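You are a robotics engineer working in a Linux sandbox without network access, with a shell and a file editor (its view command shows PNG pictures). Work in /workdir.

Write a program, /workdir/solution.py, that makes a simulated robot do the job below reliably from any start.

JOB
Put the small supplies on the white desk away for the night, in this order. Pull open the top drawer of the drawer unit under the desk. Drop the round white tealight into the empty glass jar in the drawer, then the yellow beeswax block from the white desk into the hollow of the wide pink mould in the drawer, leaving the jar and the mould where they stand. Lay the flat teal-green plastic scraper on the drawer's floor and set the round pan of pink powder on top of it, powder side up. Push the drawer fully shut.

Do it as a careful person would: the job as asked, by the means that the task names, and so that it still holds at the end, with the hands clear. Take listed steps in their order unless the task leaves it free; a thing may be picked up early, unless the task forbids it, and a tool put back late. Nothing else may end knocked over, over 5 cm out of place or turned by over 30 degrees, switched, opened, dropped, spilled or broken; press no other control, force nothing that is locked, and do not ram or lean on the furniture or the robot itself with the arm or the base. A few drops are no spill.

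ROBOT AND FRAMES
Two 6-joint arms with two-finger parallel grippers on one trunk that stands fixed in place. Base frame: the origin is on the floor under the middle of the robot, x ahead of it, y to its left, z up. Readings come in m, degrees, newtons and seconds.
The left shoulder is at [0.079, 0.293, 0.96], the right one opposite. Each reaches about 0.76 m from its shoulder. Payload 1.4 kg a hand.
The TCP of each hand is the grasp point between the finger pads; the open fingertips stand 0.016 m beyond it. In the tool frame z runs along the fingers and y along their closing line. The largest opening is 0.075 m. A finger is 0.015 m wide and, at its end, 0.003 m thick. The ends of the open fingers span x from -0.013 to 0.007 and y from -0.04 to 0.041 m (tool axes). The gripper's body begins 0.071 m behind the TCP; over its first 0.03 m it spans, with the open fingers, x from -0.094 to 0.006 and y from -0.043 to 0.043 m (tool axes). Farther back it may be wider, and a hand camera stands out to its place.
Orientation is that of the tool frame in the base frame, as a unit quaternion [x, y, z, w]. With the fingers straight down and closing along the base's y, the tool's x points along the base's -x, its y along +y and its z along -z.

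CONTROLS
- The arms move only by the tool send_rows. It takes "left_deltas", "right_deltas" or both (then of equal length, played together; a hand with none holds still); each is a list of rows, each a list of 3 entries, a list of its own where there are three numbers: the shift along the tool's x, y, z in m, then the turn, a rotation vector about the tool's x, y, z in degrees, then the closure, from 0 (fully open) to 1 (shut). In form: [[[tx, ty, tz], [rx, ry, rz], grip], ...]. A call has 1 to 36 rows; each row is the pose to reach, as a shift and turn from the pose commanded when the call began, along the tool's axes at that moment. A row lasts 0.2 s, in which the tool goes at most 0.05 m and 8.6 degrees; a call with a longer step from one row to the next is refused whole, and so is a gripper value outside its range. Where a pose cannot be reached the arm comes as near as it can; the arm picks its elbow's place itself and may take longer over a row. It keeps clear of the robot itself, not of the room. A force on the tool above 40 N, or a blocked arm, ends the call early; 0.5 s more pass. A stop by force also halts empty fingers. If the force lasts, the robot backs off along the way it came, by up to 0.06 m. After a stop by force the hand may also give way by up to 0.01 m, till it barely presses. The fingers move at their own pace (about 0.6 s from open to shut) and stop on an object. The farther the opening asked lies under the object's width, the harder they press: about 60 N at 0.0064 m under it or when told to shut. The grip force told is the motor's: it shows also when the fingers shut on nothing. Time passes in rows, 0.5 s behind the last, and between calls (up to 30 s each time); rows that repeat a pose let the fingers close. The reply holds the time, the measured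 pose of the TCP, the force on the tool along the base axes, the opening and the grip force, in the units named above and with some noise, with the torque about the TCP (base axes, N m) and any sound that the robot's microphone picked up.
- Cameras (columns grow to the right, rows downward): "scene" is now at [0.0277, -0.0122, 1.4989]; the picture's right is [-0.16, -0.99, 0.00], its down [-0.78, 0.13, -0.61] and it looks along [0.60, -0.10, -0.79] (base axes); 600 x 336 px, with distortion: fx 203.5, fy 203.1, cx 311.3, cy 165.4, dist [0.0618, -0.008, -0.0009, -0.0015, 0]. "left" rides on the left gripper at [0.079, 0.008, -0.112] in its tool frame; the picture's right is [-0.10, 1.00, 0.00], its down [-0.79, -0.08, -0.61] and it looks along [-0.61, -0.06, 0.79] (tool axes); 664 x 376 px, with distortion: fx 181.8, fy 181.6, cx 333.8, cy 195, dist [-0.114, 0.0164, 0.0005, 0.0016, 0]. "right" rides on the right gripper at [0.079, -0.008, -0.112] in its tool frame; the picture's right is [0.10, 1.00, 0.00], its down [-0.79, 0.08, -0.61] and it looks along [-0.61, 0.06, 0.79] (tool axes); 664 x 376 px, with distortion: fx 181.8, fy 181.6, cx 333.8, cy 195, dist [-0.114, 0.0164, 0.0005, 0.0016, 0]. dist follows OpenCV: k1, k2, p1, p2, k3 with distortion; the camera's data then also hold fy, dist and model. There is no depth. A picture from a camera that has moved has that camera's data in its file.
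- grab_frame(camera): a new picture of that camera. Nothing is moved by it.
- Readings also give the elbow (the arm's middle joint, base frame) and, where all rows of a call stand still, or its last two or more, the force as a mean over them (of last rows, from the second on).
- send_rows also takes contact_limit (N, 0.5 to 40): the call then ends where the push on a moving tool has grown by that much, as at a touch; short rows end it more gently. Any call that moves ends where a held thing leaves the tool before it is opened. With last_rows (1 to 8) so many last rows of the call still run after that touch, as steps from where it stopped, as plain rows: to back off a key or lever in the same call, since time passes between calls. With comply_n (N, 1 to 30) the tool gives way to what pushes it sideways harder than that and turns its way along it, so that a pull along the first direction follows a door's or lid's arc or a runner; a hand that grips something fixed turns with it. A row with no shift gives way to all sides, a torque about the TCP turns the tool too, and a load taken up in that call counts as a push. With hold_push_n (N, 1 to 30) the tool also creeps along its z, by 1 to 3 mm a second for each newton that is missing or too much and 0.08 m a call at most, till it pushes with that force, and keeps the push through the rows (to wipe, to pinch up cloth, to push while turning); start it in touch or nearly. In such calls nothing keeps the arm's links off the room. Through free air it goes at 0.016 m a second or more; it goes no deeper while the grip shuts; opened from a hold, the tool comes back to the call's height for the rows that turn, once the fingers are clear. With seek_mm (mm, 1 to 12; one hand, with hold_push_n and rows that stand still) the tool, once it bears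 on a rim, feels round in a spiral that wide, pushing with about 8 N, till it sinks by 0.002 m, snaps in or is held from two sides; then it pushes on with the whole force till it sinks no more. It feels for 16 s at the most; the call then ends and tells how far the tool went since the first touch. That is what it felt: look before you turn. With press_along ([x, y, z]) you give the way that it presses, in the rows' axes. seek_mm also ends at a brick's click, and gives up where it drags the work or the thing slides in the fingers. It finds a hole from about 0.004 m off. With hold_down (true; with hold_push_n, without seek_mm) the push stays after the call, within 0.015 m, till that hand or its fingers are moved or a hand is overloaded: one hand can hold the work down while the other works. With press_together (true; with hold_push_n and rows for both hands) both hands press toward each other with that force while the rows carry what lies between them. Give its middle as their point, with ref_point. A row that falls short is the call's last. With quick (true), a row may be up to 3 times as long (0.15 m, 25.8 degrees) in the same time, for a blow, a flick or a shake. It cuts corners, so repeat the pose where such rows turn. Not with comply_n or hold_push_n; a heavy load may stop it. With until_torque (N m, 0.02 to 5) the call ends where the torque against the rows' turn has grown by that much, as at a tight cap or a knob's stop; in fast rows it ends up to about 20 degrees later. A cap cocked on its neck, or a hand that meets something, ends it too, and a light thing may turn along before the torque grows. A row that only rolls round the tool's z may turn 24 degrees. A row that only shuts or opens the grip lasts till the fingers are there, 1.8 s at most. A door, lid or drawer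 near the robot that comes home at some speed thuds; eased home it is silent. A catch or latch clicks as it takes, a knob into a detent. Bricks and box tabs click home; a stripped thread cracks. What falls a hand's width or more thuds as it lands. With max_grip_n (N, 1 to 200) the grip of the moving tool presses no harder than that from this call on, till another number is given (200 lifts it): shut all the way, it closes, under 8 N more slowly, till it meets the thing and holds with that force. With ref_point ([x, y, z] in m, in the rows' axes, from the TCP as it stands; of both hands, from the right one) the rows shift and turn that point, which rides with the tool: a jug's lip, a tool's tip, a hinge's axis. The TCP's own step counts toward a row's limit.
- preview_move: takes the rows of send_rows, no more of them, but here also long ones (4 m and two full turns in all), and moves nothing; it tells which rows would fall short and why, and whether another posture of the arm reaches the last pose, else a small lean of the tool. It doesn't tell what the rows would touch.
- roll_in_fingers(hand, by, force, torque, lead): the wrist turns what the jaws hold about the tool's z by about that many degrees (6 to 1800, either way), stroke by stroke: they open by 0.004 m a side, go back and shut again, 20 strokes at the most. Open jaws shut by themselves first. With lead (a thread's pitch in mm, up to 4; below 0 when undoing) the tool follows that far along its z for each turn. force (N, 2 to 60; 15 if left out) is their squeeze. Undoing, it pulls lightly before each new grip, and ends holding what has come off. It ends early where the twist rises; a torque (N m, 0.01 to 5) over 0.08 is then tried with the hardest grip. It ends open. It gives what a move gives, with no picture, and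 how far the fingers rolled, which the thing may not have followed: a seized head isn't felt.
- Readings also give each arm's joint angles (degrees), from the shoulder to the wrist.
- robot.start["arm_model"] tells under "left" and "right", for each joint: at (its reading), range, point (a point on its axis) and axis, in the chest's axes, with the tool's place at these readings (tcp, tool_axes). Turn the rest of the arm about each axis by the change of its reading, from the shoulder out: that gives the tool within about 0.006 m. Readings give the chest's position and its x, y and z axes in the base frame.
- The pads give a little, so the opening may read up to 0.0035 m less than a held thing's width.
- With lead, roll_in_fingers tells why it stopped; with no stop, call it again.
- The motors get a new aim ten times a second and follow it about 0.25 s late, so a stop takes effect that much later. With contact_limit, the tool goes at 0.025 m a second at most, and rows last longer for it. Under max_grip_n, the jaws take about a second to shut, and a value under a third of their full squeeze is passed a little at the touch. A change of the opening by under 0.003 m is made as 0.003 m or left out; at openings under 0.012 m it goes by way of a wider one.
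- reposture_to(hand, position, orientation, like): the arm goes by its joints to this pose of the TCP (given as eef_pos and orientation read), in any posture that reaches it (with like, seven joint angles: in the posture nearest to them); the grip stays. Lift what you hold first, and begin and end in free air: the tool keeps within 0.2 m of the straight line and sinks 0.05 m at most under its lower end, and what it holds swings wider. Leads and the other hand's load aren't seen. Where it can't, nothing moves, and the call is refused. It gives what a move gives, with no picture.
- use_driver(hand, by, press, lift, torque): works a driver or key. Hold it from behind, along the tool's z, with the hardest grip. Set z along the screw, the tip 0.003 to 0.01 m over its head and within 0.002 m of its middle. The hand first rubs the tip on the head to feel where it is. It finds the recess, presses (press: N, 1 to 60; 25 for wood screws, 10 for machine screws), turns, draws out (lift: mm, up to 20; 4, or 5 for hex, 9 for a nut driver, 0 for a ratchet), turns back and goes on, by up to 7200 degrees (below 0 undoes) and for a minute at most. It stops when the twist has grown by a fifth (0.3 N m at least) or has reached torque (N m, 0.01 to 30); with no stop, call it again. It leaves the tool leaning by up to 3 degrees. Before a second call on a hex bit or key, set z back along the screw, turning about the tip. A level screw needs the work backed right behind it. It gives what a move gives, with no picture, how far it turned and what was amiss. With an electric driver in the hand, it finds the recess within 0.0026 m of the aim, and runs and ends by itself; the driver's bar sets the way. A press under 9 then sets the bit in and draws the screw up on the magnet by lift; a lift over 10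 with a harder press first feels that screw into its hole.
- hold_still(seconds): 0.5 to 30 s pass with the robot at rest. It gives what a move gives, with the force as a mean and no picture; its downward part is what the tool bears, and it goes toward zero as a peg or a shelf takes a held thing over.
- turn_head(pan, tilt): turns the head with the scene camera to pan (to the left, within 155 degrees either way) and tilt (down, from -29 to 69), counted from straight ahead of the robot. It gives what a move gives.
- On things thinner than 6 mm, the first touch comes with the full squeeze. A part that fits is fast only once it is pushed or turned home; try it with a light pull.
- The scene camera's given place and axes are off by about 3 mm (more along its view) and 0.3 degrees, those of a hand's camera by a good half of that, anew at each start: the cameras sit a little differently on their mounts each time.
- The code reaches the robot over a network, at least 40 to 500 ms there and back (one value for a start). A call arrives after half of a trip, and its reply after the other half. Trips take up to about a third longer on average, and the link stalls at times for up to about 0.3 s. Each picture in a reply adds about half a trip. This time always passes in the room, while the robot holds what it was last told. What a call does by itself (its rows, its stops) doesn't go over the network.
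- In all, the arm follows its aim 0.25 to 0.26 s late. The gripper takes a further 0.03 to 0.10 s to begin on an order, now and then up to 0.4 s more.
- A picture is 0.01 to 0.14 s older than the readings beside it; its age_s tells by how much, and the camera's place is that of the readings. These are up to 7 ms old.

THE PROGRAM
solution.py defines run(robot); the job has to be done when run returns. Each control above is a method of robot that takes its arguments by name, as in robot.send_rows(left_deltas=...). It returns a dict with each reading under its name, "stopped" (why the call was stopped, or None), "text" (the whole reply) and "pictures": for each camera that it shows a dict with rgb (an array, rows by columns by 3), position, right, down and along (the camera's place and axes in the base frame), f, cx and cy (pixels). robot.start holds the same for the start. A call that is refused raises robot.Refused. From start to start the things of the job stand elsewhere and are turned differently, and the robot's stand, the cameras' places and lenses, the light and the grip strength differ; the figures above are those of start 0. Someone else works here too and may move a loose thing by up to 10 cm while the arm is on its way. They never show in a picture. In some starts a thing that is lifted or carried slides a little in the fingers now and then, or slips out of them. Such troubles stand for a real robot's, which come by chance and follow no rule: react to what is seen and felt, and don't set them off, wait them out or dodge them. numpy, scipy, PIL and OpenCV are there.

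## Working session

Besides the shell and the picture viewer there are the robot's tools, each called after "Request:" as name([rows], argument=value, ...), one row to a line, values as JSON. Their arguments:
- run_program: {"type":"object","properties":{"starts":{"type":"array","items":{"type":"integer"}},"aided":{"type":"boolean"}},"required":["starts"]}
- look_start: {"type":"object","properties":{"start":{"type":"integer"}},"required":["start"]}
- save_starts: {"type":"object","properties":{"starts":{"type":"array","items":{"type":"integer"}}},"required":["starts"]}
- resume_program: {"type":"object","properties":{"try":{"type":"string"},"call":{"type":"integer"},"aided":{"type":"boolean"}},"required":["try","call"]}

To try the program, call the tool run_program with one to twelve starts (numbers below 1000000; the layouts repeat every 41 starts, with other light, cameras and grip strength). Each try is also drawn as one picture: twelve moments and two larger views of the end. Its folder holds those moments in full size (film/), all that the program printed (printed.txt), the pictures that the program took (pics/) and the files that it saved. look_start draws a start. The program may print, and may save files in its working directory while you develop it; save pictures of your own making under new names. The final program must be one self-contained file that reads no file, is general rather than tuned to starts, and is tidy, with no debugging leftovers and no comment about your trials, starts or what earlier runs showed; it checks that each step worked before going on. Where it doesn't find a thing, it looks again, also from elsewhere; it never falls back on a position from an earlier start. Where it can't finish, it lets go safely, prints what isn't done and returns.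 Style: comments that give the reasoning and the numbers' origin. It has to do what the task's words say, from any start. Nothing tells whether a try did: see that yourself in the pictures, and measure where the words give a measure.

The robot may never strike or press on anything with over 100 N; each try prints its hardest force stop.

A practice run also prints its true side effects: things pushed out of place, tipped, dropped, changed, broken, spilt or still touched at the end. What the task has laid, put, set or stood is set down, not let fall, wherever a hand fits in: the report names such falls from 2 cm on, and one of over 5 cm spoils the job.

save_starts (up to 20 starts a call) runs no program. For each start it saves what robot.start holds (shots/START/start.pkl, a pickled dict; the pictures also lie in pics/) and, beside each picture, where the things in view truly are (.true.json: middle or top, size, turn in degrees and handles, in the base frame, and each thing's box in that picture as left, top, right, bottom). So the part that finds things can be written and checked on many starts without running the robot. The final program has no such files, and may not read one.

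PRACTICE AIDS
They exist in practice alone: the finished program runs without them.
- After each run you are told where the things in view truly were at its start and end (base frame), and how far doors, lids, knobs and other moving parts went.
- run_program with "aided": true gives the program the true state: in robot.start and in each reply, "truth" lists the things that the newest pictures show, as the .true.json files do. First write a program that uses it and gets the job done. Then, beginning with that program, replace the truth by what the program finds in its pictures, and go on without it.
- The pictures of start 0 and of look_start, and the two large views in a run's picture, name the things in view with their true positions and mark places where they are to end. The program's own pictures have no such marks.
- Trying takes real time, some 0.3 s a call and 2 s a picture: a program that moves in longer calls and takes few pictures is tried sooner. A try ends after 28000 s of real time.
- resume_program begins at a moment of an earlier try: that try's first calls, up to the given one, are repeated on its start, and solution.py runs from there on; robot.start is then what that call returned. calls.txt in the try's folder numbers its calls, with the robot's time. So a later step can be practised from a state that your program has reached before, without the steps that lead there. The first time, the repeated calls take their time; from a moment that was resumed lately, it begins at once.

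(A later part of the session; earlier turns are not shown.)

```bash
cd /workdir && cat src/p2*.py src/p3*.py
```

```text
# ------------------------------------------------------------------ the room
# The furniture was measured in calibrated pictures. Its place and heading are found anew at
# every start. The desk frame has its origin on the floor under the shut top handle, with `a`
# the way the drawer opens, `u` along the desk's edge (toward its free end) and z up.
DESK_TOP, DESK_EDGE, DESK_END, DESK_START = 0.75, -0.002, 0.236, -0.98
CLEAR_DEPTH = 0.34                  # the strip in front of the cord, where the supplies lie
TRAVEL = 0.535                      # of the drawer
BAR_Z, BAR_WIDTH = 0.57, 0.012      # the handle
PANEL_FACE, PANEL_BACK, PANEL_FOOT, PANEL_TOP, PANEL_HALF = -0.04, -0.058, 0.504, 0.637, 0.2
FLOOR_Z, WALL_TOP, INNER_HALF, INNER_FRONT, INNER_BACK = 0.537, 0.608, 0.16, -0.068, -0.614
# Length, width, height and corner radius of the loose things.
SIZE = {"tealight": (0.038, 0.038, 0.017, 0.019), "block": (0.045, 0.03, 0.016, 0.002),
        "scraper": (0.075, 0.05, 0.007, 0.005), "pan": (0.05, 0.05, 0.012, 0.025),
        "jar": (0.063, 0.063, 0.068, 0.0315), "mould": (0.11, 0.11, 0.035, 0.015)}
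SUPPLIES, VESSELS = ("tealight", "block", "scraper", "pan"), ("jar", "mould")
BYSTANDERS = {"roller": DESK_TOP, "pegs": FLOOR_Z}      # a red tape roller and wooden pegs, and what they lie on
# Two layers, over the desk and in the drawer, hold the loose things wherever someone has moved them.
LAYERS = ("desk_layer", "drawer_layer")

# The hand as spheres (x, y, z, radius in tool axes), from pictures of it. A finger is a triangular
# plate that thickens from 3 mm at the tip to 24 mm at the root; its y counts from the pad.
TIP = 0.016
FINGER = np.array([[0.004, 0.002, 0.014, 0.002], [-0.004, 0.002, 0.014, 0.002],
                   [0.002, 0.005, -0.004, 0.005], [-0.017, 0.005, -0.004, 0.005],
                   [-0.001, 0.008, -0.026, 0.008], [-0.034, 0.008, -0.026, 0.008],
                   [-0.004, 0.012, -0.05, 0.012], [-0.045, 0.012, -0.05, 0.012],
                   [-0.083, 0.012, -0.062, 0.012]])
BODY = np.array([[x, y, -0.074, 0.014] for x in (-0.082, -0.044, -0.006) for y in (-0.032, 0, 0.032)]
                + [[-0.044, 0, z, 0.034] for z in (-0.105, -0.135, -0.17)]
                + [[-0.085, 0, -0.1, 0.016], [0.01, 0, -0.122, 0.012], [0.045, 0, -0.122, 0.012]])
CAMERA_BALL = np.array([0.086, 0.008, -0.121, 0.018])
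SIGHT = np.array([-0.26, 0.0, 0.966])   # a line of sight that passes well clear of the fingertips
TIPS = 8                            # the first spheres of a hand are those of its fingertips
# The arm as spheres: between which two points of forward(), how far along, and the radius.
LINKS = np.array([[5, 5, 0, 0.043], [3, 4, 0.5, 0.04], [3, 3, 0, 0.045], [2, 3, 0.8, 0.038],
                  [2, 3, 0.6, 0.038], [2, 3, 0.4, 0.038], [2, 3, 0.2, 0.04], [2, 2, 0, 0.045],
                  [1, 1, 0, 0.05], [0, 1, 0.75, 0.04]])


def rounded(length, width, corner, z, shift=0.0):
    """Points round a level rectangle with round corners; a circle if they are as large as can be."""
    angles = rad(np.arange(0, 360, 10) + 5)
    c, s = np.cos(angles), np.sin(angles)
    return np.stack([shift + np.sign(c) * (length / 2 - corner) + corner * c,
                     np.sign(s) * (width / 2 - corner) + corner * s, np.full(len(c), z)], 1)


def circle(radius, z):
    return rounded(2 * radius, 2 * radius, radius, z)


class Thing:
    """A loose thing: the middle of its foot (base frame) and the heading of its long side."""

    def __init__(self, name, pos, yaw=0.0, size=None):
        self.name, self.pos, self.yaw = name, np.array(pos, float), float(yaw)
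        self.length, self.width, self.height, self.corner = size or SIZE[name]
        self.round = self.width == 2 * self.corner

    def outline(self, margin=0.0):
        """Points round its foot and its top, widened by a margin."""
        rings = [rounded(self.length + 2 * margin, self.width + 2 * margin, self.corner + margin, z)[1::3]
                 for z in (0.0, self.height)]
        return self.pos + np.vstack(rings) @ turn(2, self.yaw).T

    def solid(self):
        return (*self.pos[:2], self.yaw, self.length / 2, self.width / 2, self.corner,
                self.pos[2], self.pos[2] + self.height)


def distance(points, solid):
    """Signed distance to an upright prism (x, y, yaw, half length, half width, corner radius,
    bottom, top)."""
    x, y, yaw, half_l, half_w, corner, low, high = solid
    dx, dy, c, s = points[..., 0] - x, points[..., 1] - y, np.cos(yaw), np.sin(yaw)
    a = np.abs(c * dx + s * dy) - (half_l - corner)
    b = np.abs(c * dy - s * dx) - (half_w - corner)
    flat = np.sqrt(np.maximum(a, 0) ** 2 + np.maximum(b, 0) ** 2) + np.minimum(np.maximum(a, b), 0) - corner
    tall = np.maximum(low - points[..., 2], points[..., 2] - high)
    return np.sqrt(np.maximum(flat, 0) ** 2 + np.maximum(tall, 0) ** 2) + np.minimum(np.maximum(flat, tall), 0)


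class World:
    """What is known of the room."""

    def __init__(self):
        self.origin, self.heading = None, 0.0
        self.opening = 0.0
        self.things = {}

    @property
    def axes(self):
        return turn(2, self.heading)

    def point(self, a, u, z):
        return self.origin + np.stack(np.broadcast_arrays(a, u, z), -1) @ self.axes.T

    def local(self, points):
        return (points - self.origin) @ self.axes

    def box(self, a0, a1, u0, u1, z0, z1):
        x, y, _ = self.point((a0 + a1) / 2, (u0 + u1) / 2, 0.0)
        return x, y, self.heading, (a1 - a0) / 2, (u1 - u0) / 2, 0.0, z0, z1

    def in_drawer(self, pos):
        return pos[2] < PANEL_TOP

    def above(self, pos, rise=None):
        """The hand's way to and from a pose: its point `rise` higher, or else its end, which is 50 mm
        higher and has the fingertips and what they hold clear of the drawer's layer. From the back of
        the drawer it slants out from under the desk."""
        whole = np.maximum(0.05, WALL_TOP + TIP + 0.015 - pos[..., 2:])
        outward = np.clip(0.6 * (0.1 - self.local(pos)[..., :1]), 0, 0.045) * (pos[..., 2:] < 0.7)
        return pos + (whole if rise is None else rise) * (UP + outward / whole * self.axes[:, 0])

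    def overhang(self, points):
        """How far points are from being well over the desk or the open drawer."""
        flat = points * [1, 1, 0]
        return np.maximum(0, np.minimum(
            distance(flat, self.box(-CLEAR_DEPTH, -0.04, DESK_START, DESK_END - 0.04, -1, 1)),
            distance(flat, self.box(-0.1, self.opening + INNER_FRONT - 0.04, -0.11, 0.11, -1, 1))))

    def slide_to(self, opening):
        """Note the drawer's new opening; what stands in it rides along."""
        for thing in self.things.values():
            if self.in_drawer(thing.pos):
                thing.pos = thing.pos + (opening - self.opening) * self.axes[:, 0]
        self.opening = opening

    def solids(self, skip=()):
        """The obstacles by name: the furniture, the loose things and the robot's own stand, which is
        as large as preview_move shows it to be."""
        found = {"platform": (0, 0, 0, 0.16, 0.43, 0, 0.789, 0.9), "column": (0, 0, 0, 0.08, 0.11, 0.02, 0, 1.6)}
        found.update({hand + "_foot": (*mount(hand)[:2], 0, 0.06, 0.06, 0.06, 0.9, 1.0) for hand in SIDE})
        if self.origin is not None:
            s = self.opening
            found.update(
                desk=self.box(-1.0, DESK_EDGE, -1.6, DESK_END, 0.725, DESK_TOP),
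                desk_layer=self.box(-CLEAR_DEPTH, DESK_EDGE, -0.6, DESK_END, DESK_TOP, DESK_TOP + 0.018),
                cord=self.box(-0.39, -CLEAR_DEPTH, -0.5, 0.2, DESK_TOP, 0.76),
                clutter=self.box(-1.0, -0.385, -1.6, DESK_END, DESK_TOP, 0.875),
                shelf=self.box(-1.0, -0.68, -1.6, 0.0, DESK_TOP, 1.25),
                side_desk=self.box(-0.33, 1.2, -1.6, DESK_START, 0.0, 0.9),
                unit=self.box(-0.7, PANEL_FACE, -0.205, DESK_END, 0.0, 0.65),
                low_handle=self.box(PANEL_FACE, 0.006, -0.085, 0.085, 0.39, 0.42),
                panel=self.box(s + PANEL_BACK, s + PANEL_FACE, -PANEL_HALF, PANEL_HALF, PANEL_FOOT, PANEL_TOP),
                handle=self.box(s + PANEL_FACE, s + 0.006, -0.085, 0.085, BAR_Z - 0.006, BAR_Z + 0.006))
            if s > 0.02:
                found.update(
                    floor=self.box(PANEL_FACE, s + PANEL_FACE, -0.175, 0.175, 0.51, FLOOR_Z),
                    drawer_layer=self.box(PANEL_FACE, s + INNER_FRONT, -INNER_HALF, INNER_HALF, FLOOR_Z, WALL_TOP),
                    front_wall=self.box(s + INNER_FRONT, s + PANEL_BACK, -0.175, 0.175, 0.51, WALL_TOP),
                    near_wall=self.box(PANEL_FACE, s + PANEL_FACE, -0.175, -INNER_HALF, 0.51, WALL_TOP),
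                    far_wall=self.box(PANEL_FACE, s + PANEL_FACE, INNER_HALF, 0.175, 0.51, WALL_TOP))
        found.update({name: thing.solid() for name, thing in self.things.items()})
        return {name: solid for name, solid in found.items() if name not in skip}


# -------------------------------------------------------------------- an arm
# A joint comes to rest this far short of its command, against the way it last moved (friction).
DEAD_BAND = rad([0.22, 0.85, 0.3, 0.3, 0.35, 0.3])
LEVER = np.array([0.45, 0.45, 0.35, 0.25, 0.18, 0.1])      # m of travel for a radian of each joint
STIFFNESS = np.array([80, 80, 80, 20, 10, 10.0])           # N m a radian, from how the tool gives under a push
FULL_OPEN = 0.075
# How the offsets of the tool's four angles are shared among the joints, as fitted to hand pictures of
# known places: the pitch is mostly the wrist's.
SHARES = np.array([[1, 0, 0, 0, 0, 0], [0, 0, 0.15, 0.85, 0, 0], [0, 0, 0, 0, 1, 0], [0, 0, 0, 0, 0, 1]])


class Load:
    """A thing between the fingers: where and how it was taken, and where its middle and its outline
    are in the tool's axes."""

    def __init__(self, thing, arm):
        pos, rot = arm.pose()
        self.thing, self.tilt, self.heading = thing, tilt_of(rot), heading_of(rot)
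        middle = thing.pos + thing.height / 2 * UP
        self.middle = (middle - pos) @ rot * [1, 0, 1]      # the fingers have centred it
        self.shape = (thing.outline() - middle) @ rot


class Arm:
    """One arm. Postures `q` are joint readings; poses are where the tool truly is."""

    def __init__(self, robot, hand, world):
        self.robot, self.hand, self.world = robot, hand, world
        self.other = None
        # The true tool axes differ from the read ones by an offset in each of tool_angles(). These
        # explain the TCP's error but for a shift of some mm. Both are learnt from the hand's pictures.
        self.offset, self.offset_cov = np.zeros(4), np.eye(4) * rad(2.0) ** 2
        self.shift = np.zeros(3)
        self.band = np.stack([-DEAD_BAND, DEAD_BAND])
        self.grip = 0.0
        self.load = None
        self.barred = []                    # postures that it could not get to or past, to be shunned from then on
        self.note(robot.start)
        self.command = None                 # the posture last commanded, while that is known

    def note(self, reply):
        self.pos = np.array(reply[self.hand + "_eef_pos"], float)
        self.q = inverse(self.hand, self.pos, Rotation.from_quat(reply[self.hand + "_orientation"]).as_matrix())
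        self.width, self.force = reply[self.hand + "_width"], np.array(reply[self.hand + "_force"])
        self.joints, self.heard = list(reply[self.hand + "_joint angles"]), str(reply.get("heard"))

    def errors(self):
        """What has to be added to the joint readings, and then to the TCP. The readings' TCP is
        right where the hand points down 0.41 m ahead of the arm's mount, a little over the desk."""
        bias = self.offset @ SHARES
        right = inverse(self.hand, mount(self.hand) + [0.41, 0, -0.18], pointing(0.0, 0.0))
        return bias, self.shift + forward(self.hand, right)[0] - forward(self.hand, right + bias)[0]

    def pose(self, q=None):
        bias, shift = self.errors()
        pos, rot, _ = forward(self.hand, (self.q if q is None else q) + bias)
        return pos + shift, rot

    def solve(self, pos, rot):
        bias, shift = self.errors()
        return inverse(self.hand, pos - shift, rot) - bias

    # ---- clearance
    def spheres(self, q, width=None):
        """Centres and radii: fingertips, the rest of the hand, what it holds, and the arm. With
        `width`, those of an empty hand that is open so far."""
        pad = [0, (self.width if width is None else width) / 2, 0, 0]
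        fingers = np.stack([FINGER + pad, (FINGER + pad) * [1, -1, 1, 1]], 1).reshape(-1, 4)
        balls = np.vstack([fingers, BODY, CAMERA_BALL * [1, SIDE[self.hand], 1, 1]])
        if self.load and width is None:
            balls = np.vstack([balls, np.pad(self.load.middle + self.load.shape, ((0, 0), (0, 1)))])
        (pos, rot), points = self.pose(q), forward(self.hand, q)[2]
        on_hand = pos[..., None, :] + balls[:, :3] @ np.swapaxes(rot, -1, -2)
        first, second, share = LINKS[:, 0].astype(int), LINKS[:, 1].astype(int), LINKS[:, 2:3]
        on_arm = points[..., first, :] * (1 - share) + points[..., second, :] * share
        return np.concatenate([on_hand, on_arm], -2), np.r_[balls[:, 3], LINKS[:, 3]]

    def clearance(self, q, width=None, skip=(), touch=()):
        """The least gap to anything but the other arm, for each posture; -1 where a joint is out of range.
        Solids in `skip` do not count, those in `touch` only for what lies behind the fingertips."""
        q = np.asarray(q)
        gaps = np.full(q.shape[:-1], -1.0)
        valid = slack(q) > 0
        if not valid.any():
            return gaps
        centres, radii = self.spheres(q[valid], width)
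        centres = centres.astype(np.float32)
        least = np.full(len(centres), 1.0)
        for name, solid in self.world.solids(skip).items():
            gap = distance(centres, np.float32(solid)) - radii
            if name in ("platform", self.hand + "_foot"):
                gap[:, -1] = 1.0            # the upper arm is mounted on it
            least = np.minimum(least, gap[:, TIPS if name in touch else 0:].min(1))
        # The camera on its rod can fold back against its own arm.
        camera = centres[:, 2 * len(FINGER) + len(BODY), None]
        gap = np.linalg.norm(camera - centres[:, -len(LINKS) + 1:], axis=-1) - radii[-len(LINKS) + 1:]
        for barred in self.barred:
            least = np.minimum(least, np.abs((q[valid] - barred) * LEVER).sum(1) / 4 - 0.015)
        gaps[valid] = np.minimum(least, gap.min(1) - CAMERA_BALL[3] - 0.025)
        return gaps

    def gap_to_other(self, q):
        """The gap to the other arm's hand and links, beyond 40 mm."""
        centres, radii = self.spheres(q)
        theirs, their_radii = (values[-len(LINKS) - 8::2] for values in self.other.spheres(self.other.q))
        return (np.linalg.norm(centres[:, ::2, None] - theirs, axis=-1) - radii[::2, None] - their_radii).min((1, 2)) - 0.04

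    def can_reach(self, pos, rot, skip, touch):
        """Whether a planned pose is still good after a correction; a little less room will do."""
        q = self.solve(pos, rot)
        gap = self.clearance(np.clip(q, Q_LOW + 1e-3, Q_HIGH - 1e-3), self.width, skip, touch)
        return slack(q) > -rad(2) and gap > -0.003

    # ---- moving
    def take(self, reply):
        """Note a reply. False if the robot stopped or fell short."""
        self.note(reply)
        self.other.note(reply)
        if "would meet" in reply["text"]:
            self.barred.append(self.q)
        if self.load and (self.width < 0.005 or "left the tool" in (reply["stopped"] or "")):
            self.load = None
            self.anchor()
            raise Slipped
        return not (reply["stopped"] or "out of reach" in reply["text"])

    def anchor(self):
        """Rows count from the robot's own last command, which is not told. At the start, and after a
        halt has reset it, set it outright to where the arm is."""
        self.command = self.q.copy()
        pos, rot, _ = forward(self.hand, self.q)
        with suppress(self.robot.Refused):
            self.take(self.robot.reposture_to(hand=self.hand, position=pos.tolist(), like=self.joints,
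                                              orientation=Rotation.from_matrix(rot).as_quat().tolist()))

    def come_to_rest(self):
        for _ in range(4):
            before = self.pos
            self.take(self.robot.hold_still(seconds=0.5))
            if np.linalg.norm(self.pos - before) < 0.001:
                return

    def send(self, commands, **limits):
        """Play commanded postures as rows, with more put between any two that are too far apart for
        one. False if the robot stopped or fell short."""
        spaced = [self.command]
        for q in commands:
            (pos0, pos1), (rot0, rot1), _ = forward(self.hand, np.stack([spaced[-1], q]))
            size = max(np.linalg.norm(pos1 - pos0) / 0.044, Rotation.from_matrix(rot0.T @ rot1).magnitude() / rad(7.6))
            spaced.extend(np.linspace(spaced[-1], q, int(size) + 2)[1:])
        for start in range(0, len(spaced) - 1, 36):
            part = np.array(spaced[start:start + 37])
            pos, rot, _ = forward(self.hand, part)
            turns = Rotation.from_matrix(rot[0].T @ rot[1:]).as_rotvec(degrees=True)
            rows = [[shift.tolist(), spin.tolist(), self.grip] for shift, spin in zip((pos[1:] - pos[0]) @ rot[0], turns)]
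            self.command = part[-1]
            if not self.take(self.robot.send_rows(**{self.hand + "_deltas": rows}, **limits)):
                self.anchor()
                return False
        return True

    def follow(self, path, speed=0.15, free=True, press=0.0):
        """Go through the postures of `path` at `speed` (m/s), easing in and out. Each joint is
        commanded ahead by its dead band; in `free` air the band is measured anew afterwards.
        The fingertips bear down with `press` (N)."""
        path = np.vstack([self.q, path])
        pos, rot, _ = forward(self.hand, path)
        spin = Rotation.from_matrix(np.swapaxes(rot[:-1], 1, 2) @ rot[1:]).magnitude()
        # Turning counts as 0.33 m a radian, which keeps a row under the robot's 8.6 degrees.
        steps = np.max([np.linalg.norm(np.diff(pos, axis=0), axis=1), 0.33 * spin,
                        0.25 * np.abs(np.diff(path, axis=0)).max(1)], axis=0)
        along = np.r_[0, np.cumsum(steps + 1e-9)]
        count = int(np.ceil(along[-1] / (0.2 * speed))) + 1
        pace = np.minimum(1, 0.4 * np.minimum(np.arange(count + 1) + 1, np.arange(count, -1, -1) + 1))
        pace = np.r_[pace[:-1], pace[-2:-1], pace[-1:]] if count > 3 else pace
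        marks = np.cumsum(pace) / pace.sum() * along[-1]
        wanted = np.stack([np.interp(marks, along, joint) for joint in path.T], 1)
        lead, commands = self.command - self.q, []
        for step, q in zip(np.diff(np.vstack([self.q, wanted]), axis=0), wanted):
            lead = np.clip(lead + 10 * step, *self.band)
            commands.append(q + lead)
        before, commands = self.q, commands + press * self.give(wanted)[0]
        done = self.send(commands)
        if done and free and self.q[2] > rad(55):
            lag = self.command - self.q
            last = path[-1] - np.array([np.interp(along[-1] - 0.015, along, joint) for joint in path.T])
            moved = (np.abs(last) > rad(0.2)) & (last * (self.q - before) > rad(0.2) * np.abs(last))
            self.band[0] += 0.5 * (moved & (last < 0)) * (np.clip(lag, -2 * DEAD_BAND, 0) - self.band[0])
            self.band[1] += 0.5 * (moved & (last > 0)) * (np.clip(lag, 0, 2 * DEAD_BAND) - self.band[1])
        return done

    def give(self, q):
        """The change of command that makes the fingertips press straight down with 1 N, and how far
        that would take them in free air."""
        pos, rot, _ = forward(self.hand, q[..., None, :] + 1e-5 * np.eye(7, 6))
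        height = pos[..., 2] + TIP * rot[..., 2, 2]
        lever = (height[..., :6] - height[..., 6:]) / 1e-5
        return -lever / STIFFNESS, (lever ** 2 / STIFFNESS).sum(-1)

    def line(self, pos, rot=None):
        """Postures along the straight way from here to a pose."""
        pos0, rot0 = self.pose()
        rot = rot0 if rot is None else rot
        spin = Rotation.from_matrix(rot0.T @ rot).as_rotvec()
        count = int(max(np.linalg.norm(pos - pos0) / 0.01, np.linalg.norm(spin) / 0.05)) + 2
        share = np.linspace(0, 1, count)[1:, None]
        return self.solve(pos0 + share * (pos - pos0), rot0 @ Rotation.from_rotvec(share * spin).as_matrix())

    def move(self, pos, rot=None, speed=0.08, free=True, press=0.0):
        """Go straight to a pose, as far as the joints allow."""
        path = self.line(pos, rot)
        return self.follow(np.clip(path, Q_LOW - rad(2), Q_HIGH + rad(2)), speed, free, press)

    def nudge(self, shift):
        """Move the command on by `shift`, slowly, wherever the arm itself has got to."""
        pos, rot, _ = forward(self.hand, self.command)
        rows = inverse(self.hand, pos + np.linspace(0, 1, 4)[1:, None] * shift, np.stack([rot] * 3))
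        return self.send(np.clip(rows, Q_LOW - rad(2), Q_HIGH + rad(2)))

    def settle(self, pos, within=0.0015):
        """Work off the last millimetres to a place. The shoulder sticks and then jumps, so it is left
        where it is; the other joints make up for it, at the cost of a degree of tilt at the most."""
        used = np.array([1, 0, 1, 1, 1, 0])
        for _ in range(7):
            here = self.pose()[0]
            error = np.clip(pos - here, -0.006, 0.006)
            if np.linalg.norm(error) < within:
                return
            jacobian = (self.pose(self.q + 1e-5 * np.eye(6))[0] - here).T / 1e-5 * used
            step = 0.8 * jacobian.T @ np.linalg.solve(jacobian @ jacobian.T + 0.05 ** 2 * np.eye(3), error)
            way, lead = np.sign(step) * (np.abs(step * LEVER) > 0.0003), used * (self.command - self.q)
            lead = np.where(way == 0, lead, way * np.clip(way * lead, 0.6 * DEAD_BAND, 4 * DEAD_BAND))
            if not self.send([np.clip(self.q + step + lead, Q_LOW - rad(2), Q_HIGH + rad(2))] * 2):
                return

    def bear_down(self, most):
        """Sink in steps of 7 mm, by `most` at the most, until something bears the hand. Friction hides
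        the force of so light a touch, but the readings falling behind tell of it. The joints first
        take up their dead band, and the last step is taken back, to ease the push."""
        start, change = self.pose()[0][2], self.give(self.q)[0]
        self.send([self.q + 0.8 * DEAD_BAND * np.clip(change / (0.1 * np.abs(change).max()), -1, 1)] * 2)
        for _ in range(int(most / 0.007) + 3):
            before, (change, sink) = self.pose()[0][2], self.give(self.q)
            self.send(self.command + np.linspace(0, 0.007 / sink, 3)[1:, None] * change)
            if before - self.pose()[0][2] < 0.002:
                self.send([self.command - 0.006 / sink * change])
                return
            if start - self.pose()[0][2] > most:
                return

    def fingers(self, opening, force=None):
        """Open to a width, or with `force` shut on whatever lies between the pads."""
        self.grip = 1.0 if force else float(np.clip(1 - opening / FULL_OPEN, 0, 1))
        self.send([self.command] * (7 if force else 3), **({"max_grip_n": force} if force else {}))


# -------------------------------------------------------------- finding a way
def find_way(start, goal, postures, gap_at, low, high, rng):
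    """A clear way between two points of some space, by two random trees that grow together.
    `postures` maps points to joint angles and `gap_at` postures to their spare clearance."""
    def steps(a, b):
        qa, qb = postures(np.stack([a, b]))
        return np.linspace(a, b, int(max(np.abs((qb - qa) * LEVER).sum(), 0.2 * np.abs(b - a).max()) / 0.015) + 2)

    def reach(a, b):
        """The last clear point on the way from a to b, and whether that is b."""
        points = steps(a, b)
        q = postures(points)
        bad = gap_at(q) < 0
        bad[1:] |= np.abs(np.diff(q, axis=0)).max(1) > 0.35
        bad[0] = False
        return (points[max(bad.argmax() - 2, 0)], False) if bad.any() else (b, True)

    trees = [[(start, None)], [(goal, None)]]
    way = [start, goal] if reach(start, goal)[1] else None
    for count in range(500):
        if way:
            break
        grown, other = trees[count % 2], trees[1 - count % 2]
        spread = rng.choice([0.08, 0.16, 0.3]) * (high - low)
        aim = np.clip(start + rng.random() * (goal - start) + rng.normal(size=len(start)) * spread, low, high)
        ends = []
        for tree in (grown, other):
            near = min(tree, key=lambda node: np.abs((node[0] - aim) / (high - low)).sum())
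            aim, met = reach(near[0], aim)
            tree.append((aim, near))
            ends.append(tree[-1])
        if met:
            halves = [[], []]
            for half, node in zip(halves, ends[::-1] if count % 2 else ends):
                while node:
                    half.append(node[0])
                    node = node[1]
            way = halves[0][::-1] + halves[1][1:]
    if way is None:
        return None
    for _ in range(40 if len(way) > 2 else 0):      # take short cuts
        i, j = np.sort(rng.integers(0, len(way) - 1, 2))
        a, b = (way[k] + rng.random() * (way[k + 1] - way[k]) for k in (i, j))
        if i < j and reach(a, b)[1]:
            way = way[:i + 1] + [a, b] + way[j + 1:]
    return postures(np.vstack([steps(a, b)[1:] for a, b in zip(way, way[1:])]))
```

```bash
cd /workdir && cat src/p6*.py src/p7*.py
```

```text
# ------------------------------------------------------------------ travelling
def parked(hand):
    """Folded, hand down, swung out to its own side: clear of the work and of the head's view."""
    return rad([88.0 * SIDE[hand], -5, 98, 80, 0, 0])


def travel(arm, goal, rng):
    """Take an empty hand to a posture, round everything that is known."""
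    halts = 0
    for margin in (0.03, 0.03, 0.018, 0.018, 0.008, 0.008):
        way = find_way(arm.q, goal, lambda q: q, spare_gap(arm, np.stack([arm.q, goal]), margin), Q_LOW, Q_HIGH, rng)
        if way is not None and (arm.follow(way, 0.2) or np.abs((arm.q - goal) * LEVER).sum() < 0.04):
            return
        halts += way is not None
        if halts == 2:                  # something unknown is in the way
            break
    arm.barred.append(goal)
    raise NoWay("the %s arm finds no clear way" % arm.hand)


def carry(arm, pos, heading, tilt, rng):
    """Take a held thing to a pose, with the closing line level all the way. Where it can be done, the
    way stays low over the desk and the drawer, so that nothing could fall to the floor."""
    base = mount(arm.hand) * [1, 1, 0]

    def polar(p, yaw, lean):
        bearing = np.arctan2(*(p - base)[1::-1])
        return np.array([bearing, np.hypot(*(p - base)[:2]), p[2], wrap(yaw - bearing), lean])

    def postures(x):
        p = base + np.stack([x[:, 1] * np.cos(x[:, 0]), x[:, 1] * np.sin(x[:, 0]), x[:, 2]], 1)
        return np.clip(arm.solve(p, pointing(x[:, 0] + x[:, 3], x[:, 4])), Q_LOW - rad(2), Q_HIGH + rad(2))

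    # Each try allows more: less room, a way beside the furniture, a higher one, and a lean of the hand.
    for margin, beside, top, sway in ((0.02, 0.005, 0.87, 0.01), (0.012, 0.005, 0.87, 0.15), (0.012, 0.04, 0.9, 0.3),
                                      (0.01, 1.0, 0.95, 0.3), (0.004, 1.0, 1.0, 0.5), (0.002, 1.0, 1.0, 0.5)):
        here, rot = arm.pose()
        ends = np.stack([polar(here, heading_of(rot), tilt_of(rot)), polar(pos, heading, tilt)])
        over, spare = arm.world.overhang(np.stack([here, pos])).max() + beside, spare_gap(arm, postures(ends), margin)
        way = find_way(*ends, postures, lambda q: np.minimum(spare(q), over - arm.world.overhang(arm.pose(q)[0])),
                       np.array([-2.0, 0.12, 0.56, -2.2, ends[:, 4].min() - sway]),
                       np.array([2.0, 0.72, top, 2.2, ends[:, 4].max() + sway]), rng)
        if way is not None and (arm.follow(way, 0.15) or np.linalg.norm(arm.pose()[0] - pos) < 0.025):
            return
    arm.barred.append(arm.solve(pos, pointing(heading, tilt)))
    raise NoWay("the %s arm finds no clear way" % arm.hand)


def spare_gap(arm, ends, margin):
    """Clearance beyond the margin. Near an end that is itself tighter, the margin shrinks to suit."""
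    def clearance(q):
        return np.minimum(arm.clearance(q), arm.gap_to_other(q))

    tight = clearance(np.clip(ends, Q_LOW + 1e-3, Q_HIGH - 1e-3)) - 0.002

    def gap_at(q):
        away = np.abs((q[:, None] - ends) * LEVER).sum(-1)
        near = np.where(away.min(1, keepdims=True) < 0.04, np.clip(q, Q_LOW + 1e-3, Q_HIGH - 1e-3), q)
        return clearance(near) - np.minimum(margin, (tight + 0.1 * away).min(1))
    return gap_at


# ------------------------------------------------------------------ the drawer
DRAWER_JAW = 0.042          # the opening that comes at the handle
STAND_OFF = 0.055           # the hand looks at the handle from this far back


def drawer_holds(world):
    """Ways to hold the shut drawer's bar, from the front and above, with the hand swung about its
    closing line: TCP, tool axes and a cost for each. The bar's posts stand 64 mm from its middle."""
    u, pitch, swing, flip = combos([-0.04, -0.02, 0, 0.02, 0.04], rad(np.arange(10, 71, 10)),
                                   rad(np.arange(-50, 51, 10)), [0, np.pi])
    facing = np.array([[0, 0, -1.0], [1, 0, 0], [0, -1, 0]])
    rot = world.axes @ turn(1, -pitch) @ facing @ turn(1, swing) @ turn(2, flip)
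    return world.point(0.0, u, BAR_Z) + 0.002 * rot[..., 2], rot, 0.3 * swing ** 2 + 8 * np.abs(u) + 0.2 * (pitch - 0.5) ** 2


def plan_slide(arms, world, goal):
    """The hold that takes the drawer toward the opening `goal` in the fewest grips: the arm, its
    pose and the opening at which it has to let go."""
    pos, rot, cost = drawer_holds(world)
    now, out = world.opening, world.axes[:, 0]
    stops = np.linspace(now, goal, int(abs(goal - now) / 0.03) + 2)
    gaps = []
    try:
        for stop in stops:
            world.slide_to(stop)
            at = pos + stop * out
            gaps.append([np.min([
                arm.clearance(arm.solve(at, rot), DRAWER_JAW, skip=("handle",)) + 0.002,
                arm.clearance(arm.solve(at - STAND_OFF * rot[..., 2], rot), DRAWER_JAW),
                slack(arm.solve(at, rot)) * 0.15 + 0.002, 0.004 / wobble(arm.solve(at, rot)),
                # The command has to run some way ahead of the drawer.
                slack(arm.solve(at + 0.035 * np.sign(goal - now) * out, rot)) * 0.15 + 0.008], axis=0) for arm in arms])
    finally:
        world.slide_to(now)
    gaps = np.array(gaps)                           # stop, arm, hold
    # Backward from the goal: the cheapest chain of grips from each stop on.
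    rest, first = np.r_[np.full(len(stops) - 1, np.inf), 0.0], {}
    for i in range(len(stops) - 2, -1, -1):
        least = np.minimum.accumulate(gaps[i:], axis=0)[1:]
        total = np.where(least > 0.005, 1 + cost + 0.006 / np.clip(least, 1e-3, 0.02), np.inf) + rest[i + 1:, None, None]
        rest[i], first[i] = total.min(), np.unravel_index(total.argmin(), total.shape)
    if not np.isfinite(rest[0]):
        raise Trouble("the drawer's handle is out of reach")
    span, which, k = first[0]
    return arms[which], pos[k] + now * out, rot[k], stops[span + 1]


def viewpoint(arms, target, ranges):
    """The arm and posture from which a hand's camera best sees `target`, clear of its own fingers
    and from one of the given distances (the first is the one wanted)."""
    best = (np.inf, None, None)
    for arm in arms:
        bearing = np.arctan2(*(target - mount(arm.hand))[1::-1])
        yaw, tilt, far = combos(bearing + rad(np.arange(-90, 91, 22.5)), rad(np.arange(-30, 61, 10)), ranges)
        rot = pointing(yaw, tilt)
        sight = apply(rot, SIGHT)
        q = arm.solve(target - far[:, None] * sight - apply(rot, CAMERA_BALL[:3] * [1, 0, 1]), rot)
        line = target - np.linspace(0.15, 1, 18)[:, None, None] * far[:, None] * sight
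        furniture = arm.world.solids([*SIZE, *BYSTANDERS, *LAYERS]).values()
        open_view = np.min([distance(line, solid).min(0) for solid in furniture], axis=0)
        cost = (3 * (1 + sight[:, 2]) + 4 * np.abs(far - ranges[0]) + 0.3 * np.abs((q - arm.q) * LEVER).sum(1)
                + 10 * np.maximum(0.04 - open_view, 0) + wobble(q))
        cost[(arm.clearance(q) < 0.025) | (slack(q) < rad(3)) | (open_view < 0.005)] = np.inf
        if cost.min() < best[0]:
            best = (cost.min(), arm, q[cost.argmin()])
    return best[1:]


# ------------------------------------------------------- picking and placing
# A thing is taken with a level closing line and set down with the hand at the same tilt, so that
# it stays level. Far places need a tilted hand, near ones an upright one. The two things that are
# dropped may lean so much, as they right themselves.
TILTS = rad(np.arange(-25, 66, 5))
HEADINGS = rad(np.arange(0, 360, 15))
LEAN = {"tealight": rad(10), "block": rad(25), "scraper": 0.0, "pan": 0.0}
# How high above a thing's foot the fingertips take it. The tealight and the block are held by
# their upper part, so that they hang into the jar and the mould.
TIP_HEIGHT = {"tealight": 0.005, "block": 0.003, "scraper": 0.0, "pan": 0.0}
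TARGET = {"tealight": "jar", "block": "mould", "pan": "scraper"}
SUPPORTS = ("desk", "floor", "cord", "scraper")      # what the fingertips may touch at a grasp


def grasp(thing, foot, heading, tilt):
    """TCP and tool axes that hold `thing` with its foot at `foot`. The pads of a tilted hand end in a
    corner, so it reaches up to 5 mm past the middle, or a round thing would be squeezed out."""
    rot, low = pointing(heading, tilt), TIP_HEIGHT[thing.name]
    middle = (low + thing.height) / 2
    beyond = (middle - low - 0.0065 * np.abs(np.sin(tilt))) / np.cos(tilt)     # a tip is 13 mm wide
    return foot + middle * UP + (beyond - TIP)[..., None] * rot[..., 2] + 0.007 * rot[..., 2] * [1, 1, 0], rot


def grasp_headings(thing):
    """The headings at which the jaws meet two opposite sides, and the width between these."""
    if thing.round:
        return HEADINGS, np.full(len(HEADINGS), thing.width)
    quarters = np.arange(4) if thing.length < FULL_OPEN - 0.02 else np.array([0, 2])
    return thing.yaw + quarters * np.pi / 2, np.where(quarters % 2, thing.length, thing.width)


def pose_costs(arm, pos, rot, width, skip, touch):
    """For hand poses that are come to from above: a cost that grows as the hand nears other things
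    or a joint its end; infinite where it cannot go."""
    way = [arm.solve(point, rot) for point in (pos, arm.world.above(pos, 0.025), arm.world.above(pos))]
    spare = np.min([slack(q) for q in way + [arm.solve(pos - 0.012 * UP, rot)]], axis=0)
    shaky = np.max([wobble(q) for q in way], axis=0)
    cost, valid = np.full(spare.shape, np.inf), (spare > 0) & np.isfinite(shaky)
    gap = np.min([arm.clearance(q[valid], width, skip + LAYERS, touch) for q in way], axis=0)
    cost[valid] = np.where(gap > 0.002, 0.006 / np.clip(gap, 0.002, 0.025) + 0.02 / (np.minimum(spare[valid], 0.3) + 0.03), np.inf)
    return cost + shaky


def hold_costs(arm, thing, feet, headings, width, skip=(), touch=SUPPORTS):
    """pose_costs for holding `thing` at each of `feet`, as [tilt, foot, heading]."""
    tilt, foot, heading = np.meshgrid(TILTS, np.arange(len(feet)), headings, indexing="ij")
    pos, rot = grasp(thing, feet[foot], heading, tilt)
    return pose_costs(arm, pos, rot, width, (thing.name,) + skip, touch) + 0.4 * (tilt - 0.2) ** 2


def pick_costs(arm, thing):
    """As [tilt, heading], with the headings of grasp_headings()."""
    headings, widths = grasp_headings(thing)
    costs = [hold_costs(arm, thing, thing.pos[None], headings, jaw)[:, 0] + extra
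             for jaw, extra in ((FULL_OPEN, 0.0), (widths.max() + 0.014, 0.3))]
    return np.minimum(*costs) + 20 * (widths - widths.min())


def room_at(world, thing, spots):
    """The gap that `thing`, however it is turned, would leave to the other things at each of some spots."""
    gaps = [distance(spots + 0.003 * UP, other.solid()) for other in world.things.values() if other.name != thing.name]
    return np.min(gaps + [np.ones(spots.shape[:-1])], axis=0) - np.hypot(thing.length, thing.width) / 2


def free_spots(world, thing, a, u, z):
    """Of a grid of places, those with 25 mm of room for `thing`, or else with nearly the most there is."""
    spots = world.point(*combos(a, u), z)
    room = room_at(world, thing, spots)
    return spots[room > np.clip(room.max() - 0.015, 0.005, 0.025)]


def home(world, thing):
    """Where the foot of `thing` may be when it is let go, and what the hand may meet there (solids
    to skip, and to touch)."""
    if thing.name == "scraper":
        a = np.arange(0.06, world.opening + INNER_FRONT - 0.07, 0.03)
        return free_spots(world, thing, a, np.arange(-0.09, 0.091, 0.03), FLOOR_Z), (), SUPPORTS
    target = world.things[TARGET[thing.name]]
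    if thing.name == "tealight":        # the fingers stay over the rim: opened inside the jar, they would wedge in it
        return target.pos[None] + (target.height - TIP_HEIGHT["tealight"] + 0.003) * UP, (), ("jar",)
    if thing.name == "block":           # likewise, with the tips level with the rim; it drops by 17 mm
        return target.pos[None] + (target.height - TIP_HEIGHT["block"]) * UP, ("mould",), ()
    return target.pos[None] + target.height * UP, (), SUPPORTS


class Move:
    """One pick and place: the arm, its tilt and heading at the grasp, and the foot, tilt and heading
    at which it lets go. The move is `final` if that is the thing's home."""

    def __init__(self, arm, thing, tilt, heading, foot, end_tilt, end_heading, final):
        self.arm, self.thing, self.tilt, self.heading = arm, thing, tilt, heading
        self.foot, self.end_tilt, self.end_heading, self.final = foot, end_tilt, end_heading, final


def lowest(costs):
    return np.unravel_index(costs.argmin(), costs.shape)


def plan_move(arms, world, thing, staged, begun=None):
    """The move that takes `thing` home; where no one grasp suits both ends, a move to a place on
    the desk from which another does. Once it has been `staged` so, any way home will do. The grasp of
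    a move that has `begun` is kept. None if the thing cannot be taken where it lies."""
    headings = grasp_headings(thing)[0]
    if begun:
        headings = np.array([begun.heading])
        picks = np.where(np.outer([arm is begun.arm for arm in arms], TILTS == begun.tilt), 0, np.inf)[..., None]
    else:
        picks = np.array([pick_costs(arm, thing) for arm in arms])              # arm, tilt, heading
    if not np.isfinite(picks).any():
        return None
    feet, skip, touch = home(world, thing)
    ends = np.array([hold_costs(arm, thing, feet, HEADINGS, thing.width + 0.014, skip, touch) for arm in arms])
    if not np.isfinite(ends).any():                                             # arm, tilt, foot, heading
        raise NoWay("no hand reaches the place for the " + thing.name)
    if thing.name == "scraper":         # the pan has to come to the same place, best in one move
        ends += 2.0 / (1 + np.isfinite(ends).any(3).sum((0, 1)))[:, None]
        if "pan" in world.things:
            pan = np.array([pick_costs(arm, world.things["pan"]).min(1) for arm in arms])
            ends += 0.5 * np.minimum((pan[..., None] + ends.min(3)).min((0, 1)), 5)[:, None]
    lean = np.abs(TILTS[:, None] - TILTS)
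    onward = ends.min((2, 3))[:, None] + np.where(lean < LEAN[thing.name] + 1e-6, 3 * lean, np.inf)   # arm, both tilts
    direct = picks.min(2) + onward.min(2)
    if direct.min() < (np.inf if staged or begun else ends.min() + picks.min() + 1.8):
        k, t = lowest(direct)
        foot, end = lowest(ends[k, onward[k, t].argmin()])
        return Move(arms[k], thing, TILTS[t], headings[picks[k, t].argmin()],
                    feet[foot], TILTS[onward[k, t].argmin()], HEADINGS[end], True)
    spots = free_spots(world, thing, np.arange(-0.27, -0.06, 0.05), np.arange(-0.45, 0.18, 0.05), DESK_TOP)
    table = np.array([hold_costs(arm, thing, spots, HEADINGS, FULL_OPEN) for arm in arms])
    first = table + picks.min(2)[..., None, None] + np.linalg.norm(spots - thing.pos, axis=1)[:, None]
    second = 3 * (table + onward.min(2)[..., None, None]).min((0, 1))           # spot, heading
    # The second grasp may come from any side that the thing's shape allows. A long thing will not
    # lie exactly as planned, so the neighbouring headings have to do as well.
    if thing.round:
        second = second.min(1, keepdims=True)
    else:
        second = np.minimum(second, np.roll(second, len(HEADINGS) // 2, 1))
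        second = second + 0.3 * np.minimum(np.maximum(np.roll(second, 1, 1), np.roll(second, -1, 1)), 18)
    across = np.abs(np.sin(headings[picks.argmin(2)] - thing.yaw)) > 0.5
    total = first + np.where(across[..., None, None], np.roll(second, len(HEADINGS) // 4, 1), second)
    if not np.isfinite(total).any():
        return plan_move(arms, world, thing, True) if np.isfinite(direct.min()) else None
    k, t, spot, end = lowest(total)
    return Move(arms[k], thing, TILTS[t], headings[picks[k, t].argmin()], spots[spot], TILTS[t], HEADINGS[end], False)


def plan_drag(arms, world, thing):
    """For a thing that no level grasp reaches: the arm, the pose in which its shut fingers press on
    the thing's top, and the straight shift that brings the thing to where it can be taken."""
    angle, far = combos(rad(np.arange(0, 360, 20)), [0.05, 0.09, 0.13, 0.17, 0.21, 0.25])
    shifts = far[:, None] * np.stack([np.cos(angle), np.sin(angle), 0 * angle], 1)
    ways = thing.pos + np.linspace(0, 1, 12)[:, None, None] * shifts + 0.003 * UP
    others = world.solids((thing.name, "desk", "floor") + LAYERS).values()
    room = np.min([distance(ways, solid) for solid in others], axis=0) - np.hypot(thing.length, thing.width) / 2
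    # The way keeps clear of everything, or at least comes no nearer, and it stays on the same level.
    clear = (room >= np.minimum(0.008, room[0] - 0.001)).all(0) & within(world, ways[-1], regions(world)[thing.pos[2]], 0.04)
    shifts, far = shifts[clear], far[clear]
    # The thing may turn a little as it slides, so it should be easy to take at those headings too.
    headings = grasp_headings(thing)[0]
    gain = 4 * np.min([np.linalg.norm(thing.pos + shifts - mount(arm.hand), axis=1) for arm in arms], axis=0) + 3 * far
    for twist in rad([-15, 0, 15]) if len(shifts) else ():
        costs = [hold_costs(arm, thing, thing.pos + shifts, headings + twist, FULL_OPEN) for arm in arms]
        gain += np.minimum(np.min(costs, axis=(0, 1, 3)), 3)
    for shift in shifts[np.argsort(gain)[:12]]:
        best = (np.inf, None)
        for arm in arms:
            toward = unit((thing.pos - mount(arm.hand)) * [1, 1, 0])
            yaw, tilt, roll, short = combos(np.arctan2(toward[1], toward[0]) + rad([-30, -15, 0, 15, 30]),
                                            rad(np.arange(0, 71, 5)), rad(np.arange(-100, 101, 20)), [0, 0.008])
            rot = pointing(yaw, tilt) @ turn(2, roll)
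            corner = 0.0065 * np.abs(rot[:, 2, 0]) + 0.003 * np.abs(rot[:, 2, 1])
            pos = thing.pos - short[:, None] * toward + (thing.height + corner)[:, None] * UP - TIP * rot[..., 2]
            cost = 0.5 * tilt ** 2 + 0.3 * roll ** 2 + 30 * short + np.max(
                [pose_costs(arm, pos + share * shift, rot, 0.0, (thing.name,), SUPPORTS) for share in (0, 0.33, 0.67, 1)], axis=0)
            if cost.min() < best[0]:
                best = (cost.min(), (arm, pos[cost.argmin()], rot[cost.argmin()], shift))
        if best[1]:
            return best[1]
    raise NoWay("the %s is out of reach" % thing.name)
```

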